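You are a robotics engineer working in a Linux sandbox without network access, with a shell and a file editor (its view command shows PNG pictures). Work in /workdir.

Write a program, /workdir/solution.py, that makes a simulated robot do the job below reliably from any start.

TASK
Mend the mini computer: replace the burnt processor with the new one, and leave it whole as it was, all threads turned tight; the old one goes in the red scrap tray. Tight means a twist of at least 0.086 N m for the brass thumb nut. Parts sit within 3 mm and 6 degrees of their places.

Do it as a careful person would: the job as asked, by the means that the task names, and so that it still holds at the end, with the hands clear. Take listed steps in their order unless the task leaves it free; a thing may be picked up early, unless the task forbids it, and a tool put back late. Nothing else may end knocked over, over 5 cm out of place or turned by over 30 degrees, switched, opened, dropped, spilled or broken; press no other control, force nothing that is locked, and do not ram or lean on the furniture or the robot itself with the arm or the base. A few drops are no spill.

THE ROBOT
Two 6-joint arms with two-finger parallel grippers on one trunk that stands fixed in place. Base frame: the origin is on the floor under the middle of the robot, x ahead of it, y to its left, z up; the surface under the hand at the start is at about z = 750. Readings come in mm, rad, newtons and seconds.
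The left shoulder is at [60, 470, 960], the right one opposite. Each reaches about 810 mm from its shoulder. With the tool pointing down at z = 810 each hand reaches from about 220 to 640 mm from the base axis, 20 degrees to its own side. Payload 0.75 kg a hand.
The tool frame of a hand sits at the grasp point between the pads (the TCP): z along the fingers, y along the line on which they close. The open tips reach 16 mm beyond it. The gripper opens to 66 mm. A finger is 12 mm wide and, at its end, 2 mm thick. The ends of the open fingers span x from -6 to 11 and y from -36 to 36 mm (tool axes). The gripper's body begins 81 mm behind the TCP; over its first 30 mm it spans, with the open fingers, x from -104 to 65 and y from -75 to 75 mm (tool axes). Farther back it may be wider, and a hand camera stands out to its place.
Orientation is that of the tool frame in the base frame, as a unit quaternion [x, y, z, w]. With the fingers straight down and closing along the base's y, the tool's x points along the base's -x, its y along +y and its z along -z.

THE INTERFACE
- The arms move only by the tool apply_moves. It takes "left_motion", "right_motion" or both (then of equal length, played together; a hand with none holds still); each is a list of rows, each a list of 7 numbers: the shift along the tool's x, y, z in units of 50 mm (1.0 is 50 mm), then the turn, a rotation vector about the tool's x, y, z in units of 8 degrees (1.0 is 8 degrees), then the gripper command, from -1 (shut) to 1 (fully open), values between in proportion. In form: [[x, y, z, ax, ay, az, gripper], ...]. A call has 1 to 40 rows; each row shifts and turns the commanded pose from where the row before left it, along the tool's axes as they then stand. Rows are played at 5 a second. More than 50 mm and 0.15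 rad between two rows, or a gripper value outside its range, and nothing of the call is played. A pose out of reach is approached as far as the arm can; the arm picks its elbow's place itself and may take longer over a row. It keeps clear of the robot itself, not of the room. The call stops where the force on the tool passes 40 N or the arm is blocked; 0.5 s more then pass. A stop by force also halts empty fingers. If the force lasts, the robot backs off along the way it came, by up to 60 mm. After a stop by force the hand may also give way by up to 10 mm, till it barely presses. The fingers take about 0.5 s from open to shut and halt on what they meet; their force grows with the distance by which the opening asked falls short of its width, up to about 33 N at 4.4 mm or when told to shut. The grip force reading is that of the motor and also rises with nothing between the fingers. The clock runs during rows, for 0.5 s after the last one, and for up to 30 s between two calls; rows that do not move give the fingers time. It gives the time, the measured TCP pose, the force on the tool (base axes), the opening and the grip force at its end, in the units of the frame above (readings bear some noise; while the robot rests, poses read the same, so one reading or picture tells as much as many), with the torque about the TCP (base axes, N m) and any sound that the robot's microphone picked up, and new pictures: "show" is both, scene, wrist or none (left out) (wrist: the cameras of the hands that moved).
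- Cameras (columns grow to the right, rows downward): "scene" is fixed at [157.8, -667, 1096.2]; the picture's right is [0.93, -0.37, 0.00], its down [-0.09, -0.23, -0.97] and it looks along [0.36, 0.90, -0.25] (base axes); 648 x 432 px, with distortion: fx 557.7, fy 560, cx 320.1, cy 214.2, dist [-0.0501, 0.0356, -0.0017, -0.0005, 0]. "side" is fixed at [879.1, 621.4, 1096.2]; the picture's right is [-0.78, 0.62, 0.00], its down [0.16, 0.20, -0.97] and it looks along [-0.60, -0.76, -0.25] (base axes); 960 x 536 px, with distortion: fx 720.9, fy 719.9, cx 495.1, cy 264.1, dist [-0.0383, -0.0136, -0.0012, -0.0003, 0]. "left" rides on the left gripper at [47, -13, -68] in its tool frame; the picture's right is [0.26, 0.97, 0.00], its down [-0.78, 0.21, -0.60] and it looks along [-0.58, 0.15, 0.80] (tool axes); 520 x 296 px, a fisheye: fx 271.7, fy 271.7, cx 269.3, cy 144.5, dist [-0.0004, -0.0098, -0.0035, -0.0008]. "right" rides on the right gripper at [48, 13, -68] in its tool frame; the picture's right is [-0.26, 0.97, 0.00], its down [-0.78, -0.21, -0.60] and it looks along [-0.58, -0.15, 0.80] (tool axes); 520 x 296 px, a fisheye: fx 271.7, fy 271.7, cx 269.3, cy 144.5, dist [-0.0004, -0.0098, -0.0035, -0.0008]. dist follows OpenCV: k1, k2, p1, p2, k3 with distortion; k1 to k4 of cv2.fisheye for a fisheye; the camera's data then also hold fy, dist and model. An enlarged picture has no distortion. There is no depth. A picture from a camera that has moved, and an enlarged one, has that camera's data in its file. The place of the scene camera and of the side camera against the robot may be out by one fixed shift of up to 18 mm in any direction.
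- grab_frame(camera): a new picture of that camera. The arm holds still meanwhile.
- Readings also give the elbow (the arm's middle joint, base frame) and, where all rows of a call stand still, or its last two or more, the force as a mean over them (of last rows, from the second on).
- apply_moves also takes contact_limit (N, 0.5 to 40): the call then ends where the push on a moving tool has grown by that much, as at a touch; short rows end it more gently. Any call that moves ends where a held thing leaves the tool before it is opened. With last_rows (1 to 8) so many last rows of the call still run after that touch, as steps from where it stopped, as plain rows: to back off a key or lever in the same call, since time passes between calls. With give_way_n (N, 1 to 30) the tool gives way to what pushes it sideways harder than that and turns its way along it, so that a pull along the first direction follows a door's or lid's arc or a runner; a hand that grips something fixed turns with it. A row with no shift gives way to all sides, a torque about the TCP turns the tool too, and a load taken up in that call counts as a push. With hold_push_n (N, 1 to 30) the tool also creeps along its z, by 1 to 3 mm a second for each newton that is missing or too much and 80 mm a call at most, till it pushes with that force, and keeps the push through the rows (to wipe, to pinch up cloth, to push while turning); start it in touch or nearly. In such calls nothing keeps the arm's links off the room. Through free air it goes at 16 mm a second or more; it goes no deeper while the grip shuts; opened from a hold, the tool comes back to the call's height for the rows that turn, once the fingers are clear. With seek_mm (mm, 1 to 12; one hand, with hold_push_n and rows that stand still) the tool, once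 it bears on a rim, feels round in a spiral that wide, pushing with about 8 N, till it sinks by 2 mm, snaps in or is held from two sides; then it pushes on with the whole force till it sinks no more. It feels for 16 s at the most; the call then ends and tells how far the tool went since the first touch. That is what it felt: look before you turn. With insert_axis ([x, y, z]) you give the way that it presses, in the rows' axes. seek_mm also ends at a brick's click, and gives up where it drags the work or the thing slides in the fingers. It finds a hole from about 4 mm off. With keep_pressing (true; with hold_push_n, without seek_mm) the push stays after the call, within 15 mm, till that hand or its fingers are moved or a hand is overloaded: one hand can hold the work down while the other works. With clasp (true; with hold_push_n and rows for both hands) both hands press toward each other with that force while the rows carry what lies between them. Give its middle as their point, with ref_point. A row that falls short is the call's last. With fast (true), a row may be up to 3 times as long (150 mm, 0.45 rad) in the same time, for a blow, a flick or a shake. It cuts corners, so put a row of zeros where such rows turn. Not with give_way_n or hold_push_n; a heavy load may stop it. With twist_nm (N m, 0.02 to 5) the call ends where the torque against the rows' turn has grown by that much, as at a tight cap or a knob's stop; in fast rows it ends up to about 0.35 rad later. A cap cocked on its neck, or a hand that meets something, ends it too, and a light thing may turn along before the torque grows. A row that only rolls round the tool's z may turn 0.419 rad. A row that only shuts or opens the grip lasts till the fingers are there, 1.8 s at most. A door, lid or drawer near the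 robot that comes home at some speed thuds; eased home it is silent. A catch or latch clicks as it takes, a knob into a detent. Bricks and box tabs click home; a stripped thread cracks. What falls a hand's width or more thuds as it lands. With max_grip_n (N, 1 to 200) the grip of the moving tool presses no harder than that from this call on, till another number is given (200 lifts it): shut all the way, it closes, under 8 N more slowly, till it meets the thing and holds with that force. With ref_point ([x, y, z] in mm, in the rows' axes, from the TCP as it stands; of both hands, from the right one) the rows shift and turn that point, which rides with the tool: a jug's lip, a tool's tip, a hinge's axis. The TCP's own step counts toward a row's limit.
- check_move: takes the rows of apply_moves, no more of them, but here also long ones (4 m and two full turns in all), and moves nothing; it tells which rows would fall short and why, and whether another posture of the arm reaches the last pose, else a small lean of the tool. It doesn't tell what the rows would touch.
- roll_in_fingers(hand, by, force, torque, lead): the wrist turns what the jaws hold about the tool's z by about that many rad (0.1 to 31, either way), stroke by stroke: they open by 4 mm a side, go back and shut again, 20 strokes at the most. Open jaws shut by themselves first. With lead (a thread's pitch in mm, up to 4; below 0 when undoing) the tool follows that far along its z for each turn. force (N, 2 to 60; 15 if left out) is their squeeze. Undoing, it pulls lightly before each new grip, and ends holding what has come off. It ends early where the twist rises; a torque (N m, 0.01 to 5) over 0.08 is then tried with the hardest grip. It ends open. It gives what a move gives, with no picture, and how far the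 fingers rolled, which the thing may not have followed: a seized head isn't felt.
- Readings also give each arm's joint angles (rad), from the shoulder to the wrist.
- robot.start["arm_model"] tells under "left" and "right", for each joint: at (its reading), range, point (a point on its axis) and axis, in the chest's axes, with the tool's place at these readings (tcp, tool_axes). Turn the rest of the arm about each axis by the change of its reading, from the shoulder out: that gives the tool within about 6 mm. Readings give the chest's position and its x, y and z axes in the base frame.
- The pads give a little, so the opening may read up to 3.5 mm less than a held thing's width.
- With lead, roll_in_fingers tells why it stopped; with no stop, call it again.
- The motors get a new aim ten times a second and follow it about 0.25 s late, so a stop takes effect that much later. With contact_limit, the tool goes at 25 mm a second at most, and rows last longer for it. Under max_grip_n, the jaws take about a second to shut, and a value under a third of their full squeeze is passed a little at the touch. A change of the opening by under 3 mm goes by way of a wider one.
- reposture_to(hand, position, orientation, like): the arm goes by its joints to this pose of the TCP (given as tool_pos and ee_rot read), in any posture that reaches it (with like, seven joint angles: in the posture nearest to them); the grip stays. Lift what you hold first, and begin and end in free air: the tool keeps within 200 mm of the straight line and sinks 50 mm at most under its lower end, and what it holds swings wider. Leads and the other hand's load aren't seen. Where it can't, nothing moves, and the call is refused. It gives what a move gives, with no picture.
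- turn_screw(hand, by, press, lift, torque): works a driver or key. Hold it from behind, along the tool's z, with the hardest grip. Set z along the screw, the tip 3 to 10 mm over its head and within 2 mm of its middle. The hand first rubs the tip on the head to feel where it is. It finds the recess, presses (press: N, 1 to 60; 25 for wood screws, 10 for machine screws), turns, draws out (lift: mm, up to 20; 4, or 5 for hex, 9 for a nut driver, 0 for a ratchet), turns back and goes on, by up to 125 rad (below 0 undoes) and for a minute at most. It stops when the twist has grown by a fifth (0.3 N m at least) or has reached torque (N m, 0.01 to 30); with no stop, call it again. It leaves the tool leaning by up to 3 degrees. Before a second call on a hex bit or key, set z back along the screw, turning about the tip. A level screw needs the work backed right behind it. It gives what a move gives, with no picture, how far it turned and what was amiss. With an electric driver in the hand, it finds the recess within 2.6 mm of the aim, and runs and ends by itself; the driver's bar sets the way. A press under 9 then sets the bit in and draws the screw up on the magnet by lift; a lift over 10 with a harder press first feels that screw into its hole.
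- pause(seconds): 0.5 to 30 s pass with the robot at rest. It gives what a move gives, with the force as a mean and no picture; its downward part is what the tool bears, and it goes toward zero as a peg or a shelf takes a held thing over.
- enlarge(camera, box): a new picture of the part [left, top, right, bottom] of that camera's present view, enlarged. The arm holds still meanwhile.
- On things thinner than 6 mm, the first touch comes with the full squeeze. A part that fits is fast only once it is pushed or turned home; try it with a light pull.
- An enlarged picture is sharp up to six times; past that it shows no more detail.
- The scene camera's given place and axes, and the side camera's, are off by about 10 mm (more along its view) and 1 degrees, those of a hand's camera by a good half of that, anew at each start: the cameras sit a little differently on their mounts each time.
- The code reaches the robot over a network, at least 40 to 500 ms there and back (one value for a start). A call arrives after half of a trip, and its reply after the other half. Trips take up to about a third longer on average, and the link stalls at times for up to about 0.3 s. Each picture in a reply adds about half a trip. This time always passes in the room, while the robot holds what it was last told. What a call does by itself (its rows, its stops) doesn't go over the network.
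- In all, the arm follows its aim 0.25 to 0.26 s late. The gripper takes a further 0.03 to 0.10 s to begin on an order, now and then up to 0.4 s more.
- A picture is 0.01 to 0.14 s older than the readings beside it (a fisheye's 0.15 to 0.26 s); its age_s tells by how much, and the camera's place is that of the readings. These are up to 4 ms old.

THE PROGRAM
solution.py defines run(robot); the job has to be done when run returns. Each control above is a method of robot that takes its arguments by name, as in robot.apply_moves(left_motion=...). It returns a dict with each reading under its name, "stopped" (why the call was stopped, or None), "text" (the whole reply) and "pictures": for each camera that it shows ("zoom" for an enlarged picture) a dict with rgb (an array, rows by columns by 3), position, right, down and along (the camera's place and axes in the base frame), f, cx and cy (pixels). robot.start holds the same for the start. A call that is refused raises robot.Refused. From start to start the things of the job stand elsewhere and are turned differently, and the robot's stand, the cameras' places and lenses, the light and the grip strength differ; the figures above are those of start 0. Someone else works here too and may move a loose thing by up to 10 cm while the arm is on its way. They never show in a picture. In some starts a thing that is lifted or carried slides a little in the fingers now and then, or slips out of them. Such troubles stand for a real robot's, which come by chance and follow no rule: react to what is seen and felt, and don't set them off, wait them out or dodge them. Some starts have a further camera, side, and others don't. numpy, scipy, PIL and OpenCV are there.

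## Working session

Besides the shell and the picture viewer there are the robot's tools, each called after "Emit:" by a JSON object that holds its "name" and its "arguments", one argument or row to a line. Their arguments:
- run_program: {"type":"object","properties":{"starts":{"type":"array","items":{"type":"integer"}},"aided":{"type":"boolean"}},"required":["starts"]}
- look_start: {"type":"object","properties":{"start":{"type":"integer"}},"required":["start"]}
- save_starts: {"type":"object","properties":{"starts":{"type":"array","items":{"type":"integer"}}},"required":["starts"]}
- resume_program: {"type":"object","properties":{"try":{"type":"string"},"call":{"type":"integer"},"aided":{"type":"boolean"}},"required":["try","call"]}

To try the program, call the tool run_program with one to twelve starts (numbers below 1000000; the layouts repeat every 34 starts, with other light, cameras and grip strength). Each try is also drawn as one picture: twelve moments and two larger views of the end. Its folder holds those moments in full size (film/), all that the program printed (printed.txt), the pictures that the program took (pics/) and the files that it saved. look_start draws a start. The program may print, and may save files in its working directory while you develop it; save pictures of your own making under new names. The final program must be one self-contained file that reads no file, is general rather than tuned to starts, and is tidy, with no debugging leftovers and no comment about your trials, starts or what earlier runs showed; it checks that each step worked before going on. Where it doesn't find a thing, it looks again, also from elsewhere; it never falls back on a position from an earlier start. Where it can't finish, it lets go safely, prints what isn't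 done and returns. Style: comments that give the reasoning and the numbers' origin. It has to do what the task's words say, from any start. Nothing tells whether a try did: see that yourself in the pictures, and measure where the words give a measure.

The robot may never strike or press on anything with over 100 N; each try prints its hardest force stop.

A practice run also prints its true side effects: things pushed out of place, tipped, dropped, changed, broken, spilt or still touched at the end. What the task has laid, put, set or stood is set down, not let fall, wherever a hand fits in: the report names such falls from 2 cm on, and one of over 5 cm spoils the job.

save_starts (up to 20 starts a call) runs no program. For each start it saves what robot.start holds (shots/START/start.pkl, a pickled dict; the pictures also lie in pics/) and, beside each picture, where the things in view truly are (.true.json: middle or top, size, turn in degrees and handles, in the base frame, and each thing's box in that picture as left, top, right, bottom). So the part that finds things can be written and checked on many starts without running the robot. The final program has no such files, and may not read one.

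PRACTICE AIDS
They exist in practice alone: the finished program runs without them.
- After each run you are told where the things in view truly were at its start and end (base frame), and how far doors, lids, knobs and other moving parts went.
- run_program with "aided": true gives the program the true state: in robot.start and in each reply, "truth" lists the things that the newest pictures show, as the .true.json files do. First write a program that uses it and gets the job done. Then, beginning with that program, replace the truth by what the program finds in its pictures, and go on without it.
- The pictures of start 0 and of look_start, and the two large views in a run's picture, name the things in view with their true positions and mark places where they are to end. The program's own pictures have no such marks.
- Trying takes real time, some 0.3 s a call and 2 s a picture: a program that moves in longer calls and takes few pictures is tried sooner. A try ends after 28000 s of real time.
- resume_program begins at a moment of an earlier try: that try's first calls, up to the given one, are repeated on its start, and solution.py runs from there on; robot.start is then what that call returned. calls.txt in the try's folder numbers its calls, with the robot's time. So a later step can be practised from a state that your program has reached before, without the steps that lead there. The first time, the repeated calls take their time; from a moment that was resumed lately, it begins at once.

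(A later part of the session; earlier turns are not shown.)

```bash
cd /workdir; cat runs/022_start13/log.txt | cut -c1-300
```

```text
429 see a thumb nut 0.92 85 [-1.48  0.86  0.93] [  3.9   13.15 -30.84] in tool [ -2.95  -0.01 -19.82  -0.21  12.4   -0.  ]
430 see a thumb nut 0.94 85 [-0.23 -0.02  0.16] [0.02 0.6  0.03] in tool [ -3.13  -0.03 -19.62  -0.19  13.     0.02]
432 see a thumb nut 0.91 85 [0.02 0.04 0.05] [ 0.11 -0.33  0.  ] in tool [ -3.1    0.01 -19.57  -0.08  12.67   0.01]
  line up 1.56 [ 0.61  1.44 16.84 -0.68 -1.27 -0.  ]
434 see a thumb nut 0.92 85 [ 0.16  0.01 -0.25] [-0.06  0.2  -0.  ] in tool [ -3.     0.02 -19.85  -0.14  12.88   0.02]
  line up 3.27 [-2.36 -2.26 12.3   0.66  0.56 -0.  ]
436 see a thumb nut 0.95 85 [-0.07 -0.01  0.17] [ 0.03 -0.28 -0.  ] in tool [ -3.03   0.01 -19.67  -0.12  12.6    0.01]
  line up 2.03 [ 0.6   1.93 18.49 -0.51  0.49 -0.  ]
438 see a thumb nut 0.91 87 [-0.11  0.01  0.23] [ 0.13 -0.26 -0.  ] in tool [ -3.09   0.01 -19.42   0.01  12.33  -0.  ]
  line up 1.30 [-1.19  0.52 14.73 -0.5  -1.26 -0.  ]
440 see a thumb nut 0.93 85 [ 0.13  0.02 -0.4 ] [-0.1   0.73 -0.  ] in tool [ -3.05   0.04 -19.83  -0.09  13.06   0.01]
  line up 2.89 [-1.59 -2.41 13.67  0.86  0.86  0.  ]
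442 see a thumb nut 0.91 85 [ 0.07 -0.01 -0.  ] [-0.04 -0.27  0.  ] in tool [ -2.99   0.03 -19.85  -0.13  12.79   0.02]
  line up 0.73 [ 0.12 -0.72 16.08 -0.12  0.    0.  ]
443 down t 595.7 [378.39 141.49 830.18] err [-0.2   0.66 -1.05] [-0.14 -0.15 -0.45] F [1.5, -2.8, 4.6] [0.27, 0.22, -0.05] gap 16.3 32.6
444 see a thumb nut 0.93 85 [-0.13 -0.02  0.09] [ 0.01  0.24 -0.  ] in tool [ -3.1    0.01 -19.74  -0.12  13.03   0.01]
[-0.76 -0.76  8.12  0.07  0.05 -0.  ]
445 down t 598.2 [377.93 141.08 825.56] err [-1.04  0.3   2.01] [-0.06 -0.06 -0.15] F [-0.7, 0.9, 15.5] [0.25, 0.27, 0.0] gap 16.3 33.0
446 see a thumb nut 0.95 85 [-0.09 -0.04  0.09] [ 0.1  -0.01  0.  ] in tool [ -3.17  -0.03 -19.63  -0.03  13.02   0.  ]
[-0.17 -0.76  3.29  0.05 -0.22  0.  ]
saved at 446
447 open t 601.1 [378.05 140.94 825.99]  F [-2.7, 2.3, -0.5] [-0.22, -0.19, -0.02] gap 28.6 0.0
448 see a thumb nut 0.91 143 [-0.23 -0.08  0.34] [-0.23  0.16 -0.  ]
[-0.29 -0.98  3.63 -0.    0.06  0.  ]
450 back t 605.3 [377.32 140.07 824.51]  F [-3.9, 4.9, 2.7] [0.09, 0.09, -0.03] gap 28.6 0.1
451 see a thumb nut 0.87 140 [0.72 0.03 1.08] [ 0.25 -0.09 -0.  ]
[ 0.21 -0.46  4.71  0.1  -0.19  0.  ]
off [-0.24  1.52 18.94] 2.698
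453 shut t 607.9 [378.79 142.5  824.18]  F [9.3, -9.7, -0.5] [0.3, 0.21, -0.05] gap 16.7 33.5
454 turned q6 -2.684 t 613.9 [376.55 142.73 823.83]  F [4.3, -4.5, -0.5] [-0.17, -0.01, 0.02] gap 16.7 33.3
456 back t 619.2 [378.71 142.82 824.79]  F [3.1, -3.1, -4.4] [-0.18, -0.24, -0.06] gap 27.3 0.0
457 see a thumb nut 0.84 140 [ 0.23 -0.03 -0.11] [-0.06  0.04 -0.  ]
[ 0.39 -0.32  4.6   0.09 -0.12  0.  ]
off [ 0.24 -1.22 20.6 ] 2.686
459 shut t 621.6 [377.   141.97 826.05]  F [5.2, -5.0, -2.5] [0.22, 0.13, 0.01] gap 16.7 32.9
460 turned q6 -2.691 t 626.5 [377.64 142.2  826.97]  F [7.3, -6.2, -0.7] [0.26, 0.33, 0.11] gap 16.2 33.1
462 back t 632.2 [377.97 141.54 827.47]  F [4.1, -3.4, -5.0] [0.21, 0.14, -0.03] gap 28.0 0.1
463 see a thumb nut 0.84 141 [-0.09 -0.03 -0.69] [-0.14  0.09 -0.  ]
[ 0.35 -0.4   3.92  0.06  0.05  0.  ]
off [ 1.29 -0.5  21.43] 2.69
465 shut t 634.8 [376.82 141.42 825.61]  F [6.9, -6.5, -0.9] [0.05, 0.04, 0.0] gap 17.0 33.2
466 turned q6 -2.690 t 640.4 [376.58 142.21 825.26]  F [2.9, -3.9, -0.5] [0.19, 0.3, 0.1] gap 16.5 33.0
468 back t 645.4 [376.53 142.45 825.22]  F [5.8, -5.4, -2.9] [0.01, -0.01, -0.04] gap 28.0 0.0
469 see a thumb nut 0.83 141 [ 0.03 -0.   -0.48] [-0.06  0.   -0.  ]
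[ 0.38 -0.38  3.44  0.02  0.1   0.  ]
off [-2.9  -0.7  18.37] 2.695
471 shut t 648.0 [373.13 146.45 822.62]  F [10.0, -9.1, 0.1] [0.28, 0.22, -0.01] gap 16.5 33.3
472 turned q6 -2.695 t 654.0 [371.25 150.07 822.17]  F [0.9, -0.3, 1.3] [0.16, -0.04, -0.05] gap 16.3 33.1
474 back t 658.6 [371.05 147.4  822.14]  F [-0.8, 2.0, -4.0] [-0.24, -0.33, -0.06] gap 28.3 0.1
475 see a thumb nut 0.82 141 [ 0.65  0.09 -0.79] [-0.22  0.23 -0.  ]
[0.79 0.13 2.65 0.03 0.42 0.  ]
off [-0.03 -0.28 19.23] 2.691
477 shut t 661.3 [372.83 150.08 822.34]  F [10.1, -10.6, 0.4] [0.37, 0.21, -0.02] gap 16.6 32.3
478 turned q6 -2.691 t 667.3 [370.31 150.   821.55]  F [4.6, -5.5, 0.6] [-0.08, 0.03, 0.05] gap 16.6 32.8
480 back t 672.3 [371.14 149.88 822.44]  F [7.3, -8.5, -4.5] [0.26, 0.14, -0.01] gap 28.1 0.0
481 see a thumb nut 0.80 141 [-0.04  0.06 -0.48] [ 0.42 -0.22  0.  ]
[ 0.72  0.14  2.16  0.16 -0.04  0.  ]
off [ 0.52 -0.46 20.94] 2.691
saved at 482
483 shut t 675.2 [371.74 149.27 825.07]  F [4.0, -4.6, -1.1] [0.22, 0.15, -0.1] gap 16.1 33.2
484 turned q6 -2.695 t 682.0 [372.33 149.84 825.07]  F [3.9, -4.0, -1.4] [0.28, 0.34, 0.11] gap 16.0 32.7
486 back t 687.3 [373.11 149.21 826.47]  F [0.8, -1.3, -4.6] [0.13, 0.06, -0.09] gap 28.2 0.1
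487 see a thumb nut 0.85 141 [-0.27  0.08 -0.78] [-0.52 -0.01 -0.  ]
[ 0.47  0.01  1.38 -0.2   0.33 -0.  ]
off [-1.86  0.29 17.62] 2.7
saved at 488
489 shut t 689.8 [370.84 152.81 819.98]  F [4.1, -3.1, 6.7] [0.21, 0.32, 0.01] gap 16.8 32.7
490 turned q6 -2.700 t 695.0 [369.48 151.89 819.38]  F [2.2, -4.0, 6.3] [0.11, 0.01, -0.02] gap 16.8 32.9
492 back t 700.0 [369.44 153.07 816.72]  F [-1.5, 0.5, 1.0] [0.02, -0.07, -0.03] gap 28.4 0.1
493 see a thumb nut 0.79 141 [ 0.41 -0.14 -0.09] [ 0.4  -0.17 -0.  ]
[ 0.86  0.19  1.3  -0.05 -0.07  0.  ]
off [-0.49 -0.56 21.9 ] 2.69
saved at 494
495 shut t 702.6 [370.56 151.12 824.33]  F [-1.3, 1.8, -2.5] [-0.18, -0.29, -0.02] gap 16.4 32.9
  # 496 apply_moves {'twist_nm': 0.06} ['stopped in row 14 (left hand): the torque grew by the amount asked; the commanded pose is now the measured one']
496 turned q6 -2.203 t 708.4 [370.61 151.36 824.33]  F [-2.0, 1.3, -0.5] [-0.12, -0.1, -0.08] gap 16.3 33.0
saved at 496
497 step q6 -2.225 aim -2.250 t 709.6 [370.61 151.37 824.33]  F [0.5, -0.7, -1.0] [0.13, 0.2, 0.14] gap 16.3 33.4
498 step q6 -2.274 aim -2.300 t 710.8 [370.61 151.37 824.33]  F [0.7, -1.3, 0.2] [0.01, 0.07, 0.13] gap 16.3 33.0
499 step q6 -2.321 aim -2.350 t 712.0 [370.61 151.38 824.33]  F [1.1, -1.2, 0.3] [0.0, 0.06, 0.15] gap 16.3 32.7
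-86.70984386431128
501 step q6 -2.372 aim -2.400 t 713.9 [370.61 151.39 824.33]  F [1.0, -0.8, -0.9] [-0.06, 0.07, 0.15] gap 16.3 33.5
502 step q6 -2.424 aim -2.450 t 715.1 [370.61 151.4  824.33]  F [-0.1, 0.0, -0.3] [-0.06, -0.03, 0.14] gap 16.3 33.3
503 step q6 -2.468 aim -2.500 t 716.3 [370.61 151.4  824.33]  F [0.5, -1.0, 0.8] [-0.04, 0.01, 0.17] gap 16.3 33.1
504 see the computer 0.72 236 [ 0.09 -0.33  0.05] [-0.18 -0.78  0.09]
-86.61882398589134
505 step q6 -2.515 aim -2.550 t 717.9 [370.61 151.41 824.33]  F [1.6, -0.4, 0.1] [-0.09, 0.0, 0.15] gap 16.3 32.7
506 step q6 -2.566 aim -2.600 t 719.1 [370.61 151.42 824.33]  F [0.7, -1.0, 0.4] [-0.01, 0.05, 0.18] gap 16.3 32.7
507 step q6 -2.616 aim -2.650 t 720.3 [370.61 151.42 824.33]  F [0.8, -1.1, 0.2] [-0.02, 0.06, 0.23] gap 16.3 32.8
-86.72761857640651
509 step q6 -2.660 aim -2.700 t 721.9 [370.61 151.43 824.33]  F [0.4, -0.4, -0.1] [-0.02, 0.1, 0.23] gap 16.4 33.2
510 step q6 -2.709 aim -2.750 t 723.0 [370.61 151.44 824.33]  F [1.0, -1.2, -0.3] [-0.02, 0.13, 0.26] gap 16.4 32.4
511 step q6 -2.777 aim -2.800 t 724.2 [370.62 151.44 824.33]  F [0.0, -0.4, -0.5] [-0.05, 0.01, 0.11] gap 16.4 33.2
512 see the computer 0.75 254 [0.33 0.74 0.99] [ 0.69  0.49 -0.16]
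-86.88266354199469
513 step q6 -2.827 aim -2.850 t 725.9 [370.62 151.45 824.33]  F [0.3, 0.3, 4.1] [-0.12, 0.03, 0.02] gap 16.4 32.9
514 step q6 -2.875 aim -2.900 t 727.1 [370.62 151.46 824.33]  F [-0.1, 0.0, 3.2] [-0.18, 0.02, 0.12] gap 16.4 33.1
```

```bash
cd /workdir; ls; ls src dev; wc -l src/* dev/*.py solution.py
```

```text
dev
pics
runs
shots
solution.py
src
start0
dev:
__pycache__
geomfit.py
lib.py
m0.py
mont.py
plot.py
reach.py
top.py
v.py
x.py

src:
a_geometry.py
b_fit.py
c_models.py
d_arm.py
e_things.py
g_handling.py
  275 src/a_geometry.py
  169 src/b_fit.py
  149 src/c_models.py
  212 src/d_arm.py
   95 src/e_things.py
  124 src/g_handling.py
   43 dev/geomfit.py
   78 dev/lib.py
   20 dev/m0.py
   14 dev/mont.py
   18 dev/plot.py
   15 dev/reach.py
   29 dev/top.py
   29 dev/v.py
   89 dev/x.py
   28 solution.py
 1387 total
```

```bash
cd /workdir; cat src/a_geometry.py src/b_fit.py
```

```text
import copy
import time

import cv2
import numpy as np
from scipy import ndimage
from scipy.spatial import ConvexHull
from scipy.spatial.transform import Rotation


# ----------------------------------------------------------------------------
# Poses: 4 x 4 matrices, millimetres
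# ----------------------------------------------------------------------------

def pose(position=(0, 0, 0), rotation=None):
    T = np.eye(4)
    T[:3, 3] = position
    if rotation is not None:
        T[:3, :3] = rotation
    return T


def turn(rotvec):
    return Rotation.from_rotvec(rotvec).as_matrix()


def turn_of(R):
    return Rotation.from_matrix(R[:3, :3]).as_rotvec()


def flat(x, y, z, yaw=0.0):
    """The pose of a thing that lies level."""
    return pose((x, y, z), turn((0, 0, yaw)))


def inv(T):
    return pose(-T[:3, :3].T @ T[:3, 3], T[:3, :3].T)


def apply(T, points):
    return np.asarray(points, float) @ T[:3, :3].T + T[:3, 3]


def nudge(T, step):
    """T shifted by step[:3] and turned by step[3:], both in its own axes."""
    return T @ pose(step[:3], turn(step[3:]))


def gap_between(A, B):
    """The step with which nudge() takes A to B."""
    D = inv(A) @ B
    return np.r_[D[:3, 3], turn_of(D)]


def yaw_of(T):
    return float(np.arctan2(T[1, 0] - T[0, 1], T[0, 0] + T[1, 1]))


def level(T):
    return flat(*T[:3, 3], yaw_of(T))


def tilt_of(T):
    return float(np.arccos(np.clip(T[2, 2], -1, 1)))


def wrap(angle, period=2 * np.pi):
    return (angle + period / 2) % period - period / 2


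def unit(v):
    return v / np.maximum(np.linalg.norm(v, axis=-1, keepdims=True), 1e-9)


DEG = np.pi / 180


# ----------------------------------------------------------------------------
# Pictures
# ----------------------------------------------------------------------------

FAINT_EDGE = 3.0        # slope of tone per pixel; the cameras' grain alone gives about 1


class Picture:
    """A picture with its lens. All points are given in the camera's own axes."""

    def __init__(self, data):
        self.rgb = np.ascontiguousarray(data["rgb"])
        self.height, self.width = self.rgb.shape[:2]
        self.f = np.array([data["f"], data.get("fy", data["f"])], float)
        self.centre = np.array([data["cx"], data["cy"]], float)
        self.model, self.dist = data.get("model"), data.get("dist")
        axes = np.array([data["right"], data["down"], data["along"]], float).T
        self.told_pose = pose(data["position"], Rotation.from_matrix(axes).as_matrix())
        self.tone = cv2.GaussianBlur(self.rgb.astype(np.float32), (0, 0), 0.7)
        self.maps = {}

    def project(self, v):
        r, z = np.hypot(v[..., 0], v[..., 1]), v[..., 2]
        k = self.dist
        if self.model == "fisheye":
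            angle = np.arctan2(r, z)
            a2 = angle ** 2
            radius = angle * (1 + a2 * (k[0] + a2 * (k[1] + a2 * (k[2] + a2 * k[3]))))
            xy, seen = v[..., :2] * (radius / np.maximum(r, 1e-9))[..., None], angle < 1.05
        else:
            xy, seen = v[..., :2] / np.maximum(z, 1e-3)[..., None], z > 1
            if k is not None:
                x, y = xy[..., 0], xy[..., 1]
                r2 = x * x + y * y
                s = 1 + r2 * (k[0] + r2 * (k[1] + r2 * k[4]))
                xy = np.stack([x * s + 2 * k[2] * x * y + k[3] * (r2 + 2 * x * x),
                               y * s + 2 * k[3] * x * y + k[2] * (r2 + 2 * y * y)], -1)
                seen &= r2 < 1
        return np.where(seen[..., None], xy * self.f + self.centre, -1e4)

    def rays(self, pixels):
        """Unit rays through pixels: project() undone by iteration."""
        want = (np.asarray(pixels, float) - self.centre) / self.f
        xy = want.copy()
        for _ in range(8):
            if self.model == "fisheye":
                angle = np.linalg.norm(xy, axis=-1, keepdims=True)
                v = np.concatenate([xy * np.sinc(angle / np.pi), np.cos(angle)], -1)
            else:
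                v = np.concatenate([xy, np.ones_like(xy[..., :1])], -1)
            got = self.project(v * 100)
            xy += np.where(got > -1e4, want - (got - self.centre) / self.f, 0)
        return unit(v)

    def holds(self, pixels, margin=2):
        return np.all((pixels >= margin) & (pixels <= np.array([self.width, self.height]) - 1 - margin), -1)

    def sample(self, pixels, image=None):
        """Values at a two-dimensional array of pixel places."""
        pixels = pixels.astype(np.float32)
        return cv2.remap(self.tone if image is None else image, pixels[..., 0], pixels[..., 1],
                         cv2.INTER_LINEAR, borderMode=cv2.BORDER_REPLICATE)

    def edge_maps(self, blur):
        """For eight directions of the normal: how much each pixel stands out as being near such an edge."""
        blur = round(blur * 2) / 2
        if blur not in self.maps:
            tone = cv2.GaussianBlur(16 * np.sqrt(self.tone + 4), (0, 0), max(0.5, blur / 5))
            gx, gy = (cv2.Sobel(tone, cv2.CV_32F, *d, scale=1 / 8) for d in ((1, 0), (0, 1)))
            xx, xy, yy = (cv2.GaussianBlur((a * b).sum(-1), (0, 0), 1.5) for a, b in ((gx, gx), (gx, gy), (gy, gy)))
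            maps = []
            for a in np.arange(8) * np.pi / 4:
                energy = np.maximum((xx - yy) * np.cos(a) + 2 * xy * np.sin(a) - 0.6 * (xx + yy), 0).astype(np.float32)
                strong = cv2.GaussianBlur(energy / (energy + 1.6 * FAINT_EDGE ** 2), (0, 0), blur)
                maps.append(strong - cv2.GaussianBlur(strong, (0, 0), 3 * blur + 3))
            self.maps[blur] = np.array(maps)
        return self.maps[blur]


# ----------------------------------------------------------------------------
# Shapes: convex solids that hide things, and edges to look for
# ----------------------------------------------------------------------------

class Shape:
    """Edges come in strokes. A stroke has a tag, and a sense: 1 if it is lighter on its left (the inside of an
    outline, seen from above), -1 if darker, 0 if that depends on the light. Spots are points of known colour."""

    def __init__(self, spacing=1.5):
        self.spacing = spacing
        self.solids, self.rods, self.spots = [], [], []
        self.points, self.tangents, self.strokes = np.zeros((0, 3)), np.zeros((0, 3)), np.zeros(0, int)
        self.tags, self.senses = [], []

    def _stroke(self, points, tangents, tag, sense):
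        self.points = np.vstack([self.points, points])
        self.tangents = np.vstack([self.tangents, unit(tangents)])
        self.strokes = np.r_[self.strokes, np.full(len(points), len(self.tags))]
        self.tags.append(tag)
        self.senses.append(sense)

    def line(self, a, b, tag, sense=0):
        a, b = np.array(a, float), np.array(b, float)
        n = max(1, round(np.linalg.norm(b - a) / self.spacing))
        self._stroke(a + np.outer((np.arange(n) + 0.5) / n, b - a), np.tile(b - a, (n, 1)), tag, sense)

    def outline(self, corners, z, tag, sense=0):
        for a, b in zip(corners, np.roll(corners, -1, 0)):
            self.line((*a, z), (*b, z), tag, sense)

    def circle(self, x, y, z, radius, tag, sense=0):
        a = np.linspace(0, 2 * np.pi, max(12, round(2 * np.pi * radius / self.spacing)), endpoint=False)
        c, s = np.cos(a), np.sin(a)
        self._stroke(np.c_[x + radius * c, y + radius * s, z + 0 * a], np.c_[-s, c, 0 * a], tag, sense)

    def paint(self, places, z, tint):
        self.spots.append((tint, np.c_[np.reshape(places, (-1, 2)), np.full(np.size(places) // 2, z)]))

    def solid(self, vertices):
        vertices = np.asarray(vertices, float)
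        planes = np.unique(ConvexHull(vertices).equations.round(4), axis=0)
        middle = vertices.mean(0)
        self.solids.append((planes, middle, np.linalg.norm(vertices - middle, axis=1).max()))

    def prism(self, corners, z0, z1, top=None, foot=None, sense=0):
        """An upright prism; top and foot are the tags of those of its edges that are looked for."""
        self.solid([(*c, z) for c in corners for z in (z0, z1)])
        if top:
            self.outline(corners, z1, top, sense)
        if foot:
            self.outline(corners, z0, foot)

    def rod(self, x, y, radius, z0, z1, top=None, foot=None, sides=None, sense=0):
        """An upright cylinder. Where its sides' outline lies depends on the view."""
        self.prism(polygon(x, y, radius, 12), z0, z1)
        if top:
            self.circle(x, y, z1, radius, top, sense)
        if foot:
            self.circle(x, y, z0, radius, foot)
        if sides:
            self.rods.append((x, y, radius, z0, z1, len(self.tags)))
            self.tags += [sides, sides]
            self.senses += [0, 0]

    def add(self, other, T, tags):
        """Takes in another shape that stands at T, with those of its edges that bear one of the tags."""
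        for planes, middle, radius in other.solids:
            normals = planes[:, :3] @ T[:3, :3].T
            self.solids.append((np.c_[normals, planes[:, 3] - normals @ T[:3, 3]], apply(T, middle), radius))
        for stroke, (tag, sense) in enumerate(zip(other.tags, other.senses)):
            mine = other.strokes == stroke
            if tag in tags and mine.any():
                self._stroke(apply(T, other.points[mine]), other.tangents[mine] @ T[:3, :3].T, tag, sense)
        self.spots += [(tint, apply(T, points)) for tint, points in other.spots]

    def edges(self, eye):
        """Points, tangents and stroke numbers of all edges, seen from the point eye."""
        points, tangents, strokes = [self.points], [self.tangents], [self.strokes]
        for x, y, radius, z0, z1, stroke in self.rods:
            n = max(1, round((z1 - z0) / self.spacing))
            dx, dy = eye[0] - x, eye[1] - y
            if np.hypot(dx, dy) < 1.5 * radius:
                continue
            for k, side in enumerate((-1, 1)):
                a = np.arctan2(dy, dx) + side * np.arccos(radius / np.hypot(dx, dy))
                points.append(np.c_[np.full(n, x + radius * np.cos(a)), np.full(n, y + radius * np.sin(a)),
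                                    z0 + (z1 - z0) * (np.arange(n) + 0.5) / n])
                tangents.append(np.tile([0.0, 0, 1], (n, 1)))
                strokes.append(np.full(n, stroke + k))
        return np.vstack(points), np.vstack(tangents), np.concatenate(strokes)

    def hides(self, eye, points, swell=-0.05):
        """Which points lie behind one of the solids, each made larger by swell."""
        hidden = np.zeros(len(points), bool)
        way = points - eye
        length = np.linalg.norm(way, axis=1)
        for planes, middle, radius in self.solids:
            along = way @ (middle - eye) / length
            near = ~hidden & (np.sum((middle - eye) ** 2) - along ** 2 < (radius + abs(swell)) ** 2)
            if not near.any():
                continue
            rate = way[near] @ planes[:, :3].T
            room = swell - planes[:, 3] - planes[:, :3] @ eye
            t = room / np.where(np.abs(rate) < 1e-9, 1e-9, rate)
            enter = np.where(rate < 0, t, 0).max(1)
            hidden[near] = enter < np.where(rate >= 0, t, 1).min(1).clip(max=1)
        return hidden


def rectangle(x, y, length, width):
    return np.array([(x + a * length / 2, y + b * width / 2) for a, b in CORNERS])


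def polygon(x, y, radius, n, start=0.0):
    a = start + np.arange(n) * 2 * np.pi / n
    return np.c_[x + radius * np.cos(a), y + radius * np.sin(a)]


CORNERS = ((-1, -1), (1, -1), (1, 1), (-1, 1))


# ----------------------------------------------------------------------------
# Fitting a shape's edges to pictures
# ----------------------------------------------------------------------------

def twist_matrix(T):
    """Takes a small step in the axes of T to the same step in the axes that T is given in."""
    R, p = T[:3, :3], T[:3, 3]
    return np.block([[R, np.cross(p, R.T).T], [np.zeros((3, 3)), R]])


def spread(shift, angle, frame=None):
    """The covariance of a step from its standard deviations (mm, degrees) in the axes of frame."""
    C = np.diag(np.r_[np.broadcast_to(shift, 3), np.broadcast_to(angle, 3) * DEG] ** 2)
    if frame is not None:
        C = twist_matrix(frame) @ C @ twist_matrix(frame).T
    return C


class View:
    """A picture, the camera's pose in some frame, and what may hide edges: (shape, pose, swell) in that frame."""

    def __init__(self, picture, camera, hiders=()):
        self.picture, self.camera, self.hiders = picture, camera, list(hiders)

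    def edges(self, shape, T, tags=None):
        """The edge points in sight: strokes, points, pixels, normals and the pixels' rates with a step of T."""
        picture, eye = self.picture, self.camera[:3, 3]
        to_camera = inv(self.camera) @ T
        points, tangents, strokes = shape.edges(apply(inv(T), eye))
        pixels = picture.project(apply(to_camera, points))
        keep = picture.holds(pixels, 4)
        if tags is not None:
            keep &= np.array([tag in tags for tag in shape.tags])[strokes]
        for other, where, swell in [(shape, T, -0.05)] + self.hiders:
            keep[keep] = ~other.hides(apply(inv(where), eye), apply(inv(where) @ T, points[keep]), swell)
        points, tangents, strokes, pixels = points[keep], tangents[keep], strokes[keep], pixels[keep]
        rate = np.stack([picture.project(apply(to_camera, points + 0.01 * axis)) - pixels
                         for axis in np.eye(3)], -1) * 100
        along = np.einsum("nij,nj->ni", rate, tangents)
        scale = np.linalg.norm(rate, axis=(1, 2)) / np.sqrt(2)
        rate = np.concatenate([rate, np.cross(points[:, None], rate)], -1)
        normals = unit(along)[:, ::-1] * (-1, 1)
        keep = np.linalg.norm(along, axis=1) > 0.2 * scale     # an edge seen end on shows no line
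        return strokes[keep], points[keep], pixels[keep], normals[keep], rate[keep], scale[keep]

    def peaks(self, pixels, normals, senses, reach):
        """Across each edge point: the offsets (px) of the steps in tone, and how sure each is (0 to 1)."""
        across = np.arange(-reach - 2, reach + 3, dtype=float)
        line = pixels[:, None] + across[:, None] * normals[:, None]
        along = (normals[:, ::-1] * (1, -1))[:, None]
        tone = sum(self.picture.sample(line + k * along) for k in (-3, -1.5, 0, 1.5, 3)) / 5
        change = (tone[:, 2:] - tone[:, :-2]) / 2
        slope = np.linalg.norm(change, axis=-1) * (change.sum(-1) * senses[:, None] <= 0)
        before, here, after = slope[:, :-2], slope[:, 1:-1], slope[:, 2:]
        peak = (here > before) & (here >= after) & self.picture.holds(line[:, 2:-2])
        offsets = across[2:-2] + np.where(peak, (after - before) / np.maximum(4 * here - 2 * before - 2 * after, 1e-6), 0)
        # Between dark faces a smaller step counts: it is weighed as a step in the tone's square root.
        strength = here ** 2 * 64 / (tone[:, 2:-2].mean(-1) + 4)
        return offsets, peak * strength / (strength + FAINT_EDGE ** 2)


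class Fit:
    """A fitted pose, its covariance (a step in its own axes), and the share of its edges that were found."""

    def __init__(self, T, covariance, found, tags):
        self.T, self.covariance, self.found, self.tags = T, covariance, found, tags
        self.count = len(found)
        self.score = float(found.mean()) if len(found) else 0.0

    def share(self, *tags):
        mine = np.isin(self.tags, tags)
        return float(self.found[mine].mean()) if mine.sum() >= 4 else 0.0


def refine(views, shape, T, prior, covariance, slack, tags=None):
    """Pulls the shape's edges onto the nearest edges in the views, from slack (mm) off at the most.

    Each point is drawn to a weighted mean of the steps in tone across it. The window narrows from
    round to round, so that single strong edges nearby don't catch the fit early.
    """
    information = np.linalg.inv(covariance)
    windows = np.geomspace(max(slack, 0.3) / 1.5, 0.08, 4 + int(2 * np.log2(max(slack, 0.3) / 0.3)))
    for group in np.array_split(windows, max(2, len(windows) // 3)):
        parts = []
        for k, view in enumerate(views):
            strokes, _, pixels, normals, rate, scale = view.edges(shape, T, tags)
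            if len(strokes):
                parts.append((strokes, np.einsum("ni,nij->nj", normals, rate), scale, pixels, normals, view))
        if not parts:
            return Fit(T, covariance, np.zeros(0), np.zeros(0, str))
        strokes, J, scale = (np.concatenate([part[i] for part in parts]) for i in range(3))
        reach = int(min(60, 3 + 2.5 * group[0] * np.median(scale)))
        steps = [view.peaks(pixels, normals, np.array(shape.senses)[own], reach) for own, _, _, pixels, normals, view in parts]
        offsets, sure = (np.concatenate(x) for x in zip(*steps))
        # The points of one edge share its errors of about 0.07 mm, so a long edge doesn't count without end.
        variance = 0.4 ** 2 + np.bincount(strokes)[strokes] * (0.07 * scale) ** 2
        drift, step = gap_between(prior, T), np.zeros(6)
        for window in np.repeat(group, 3):
            width = np.maximum(window * scale, 0.8)[:, None]
            weight = sure * np.exp(-0.5 * ((offsets - (J @ step)[:, None]) / width) ** 2)
            total = weight.sum(1)
            aim = (weight * offsets).sum(1) / np.maximum(total, 1e-9)
            scatter = (weight * (offsets - aim[:, None]) ** 2).sum(1) / np.maximum(total, 1e-9)
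            trust = total / (total + 0.3) / (variance + scatter)
            H = J.T @ (J * trust[:, None]) + information
            step = np.linalg.solve(H, J.T @ (trust * aim) - information @ drift)
        T = nudge(T, step)
    width = np.maximum(0.15 * scale, 0.9)[:, None]
    found = (sure * np.exp(-0.5 * ((offsets - (J @ step)[:, None]) / width) ** 2)).max(1)
    return Fit(T, np.linalg.inv(H), found, np.array(shape.tags)[strokes])


def screw(steps):
    """The poses that a constant screw motion by each step leads to: turns about far axes stay exact."""
    v, w = steps[:, :3], steps[:, 3:]
    angle = np.maximum(np.linalg.norm(w, axis=1, keepdims=True), 1e-4)
    wv = np.cross(w, v)
    return turn(w), v + (1 - np.cos(angle)) / angle ** 2 * wv + (angle - np.sin(angle)) / angle ** 3 * np.cross(w, wv)


def scan(view, shape, T, covariance, tags, budget, keep):
    """The likeliest poses within 3 standard deviations of T, the grid's pitch (mm) and the uncertainty it leaves.

    The poses tried form a grid along those directions of the uncertainty that move the edges most.
    """
    _, points, pixels, normals, rate, scale = view.edges(shape, T, tags)
    if len(points) < 10:
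        return [], 0.0, covariance
    few = slice(None, None, 1 + len(points) // 160)
    points, normals, rate, scale = points[few], normals[few], rate[few], np.median(scale)
    root = np.linalg.cholesky(covariance)
    _, effect, axes = np.linalg.svd(rate.reshape(-1, 6) @ root / np.sqrt(len(points)), full_matrices=False)
    axes = axes @ root.T
    pitch = 3.0
    while np.prod(2 * np.round(3 * effect / pitch) + 1) > budget:
        pitch *= 1.1
    counts = np.round(3 * effect / pitch).astype(int)
    grid = np.stack(np.meshgrid(*[np.arange(-n, n + 1) * pitch / e for n, e in zip(counts, effect)], indexing="ij"), -1)
    inside = np.linalg.norm(grid, axis=-1) < 3.7
    R, p = screw(grid[inside] @ axes)
    moved = apply(inv(view.camera) @ T, points @ R.transpose(0, 2, 1) + p[:, None]).astype(np.float32)
    pixels = view.picture.project(moved)
    seen = view.picture.holds(pixels, 0)
    u, v = np.moveaxis(np.where(seen[..., None], pixels + 0.5, 0).astype(int), -1, 0)
    sectors = np.round(np.arctan2(normals[:, 1], normals[:, 0]) / (np.pi / 8)).astype(int) % 8
    scores, index = np.zeros(inside.shape), np.zeros(inside.shape, int)
    scores[inside] = (view.picture.edge_maps(0.5 * pitch)[sectors, v, u] * seen).mean(1)
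    index[inside] = np.arange(len(p))
    tops = np.argwhere((scores == ndimage.maximum_filter(scores, 3)) & (scores > 0))
    tops = sorted(map(tuple, tops), key=lambda top: -scores[top])[:keep]
    left = axes.T @ np.diag(np.minimum(1, 0.6 * pitch / effect) ** 2) @ axes
    return [T @ pose(p[index[top]], R[index[top]]) for top in tops], pitch / scale, left


def locate(views, shape, T, covariance, tags=None, budget=20000):
    """The best fit of the shape near T, however many edges of other things lie between."""
    view = views[0]
    starts, pitch, left = scan(view, shape, T, covariance, tags, budget, 5)
    fits = [refine(views, shape, start, T, covariance, max(0.6, 1.2 * pitch), tags) for start in [T] + starts]
    if pitch > 1.5:
        # A coarse grid tells roughly where to look: a finer one goes round each of its best places.
        for start in starts:
            nearer, fine, _ = scan(view, shape, start, left, tags, budget // 3, 2)
            fits += [refine(views, shape, near, T, covariance, max(0.6, 1.2 * fine), tags) for near in nearer]
    most = max(1, np.median([fit.count for fit in fits]))
    best = max(fits, key=lambda fit: fit.score * min(1, fit.count / most))
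    return refine(views, shape, best.T, T, covariance, 0.6, tags)
```

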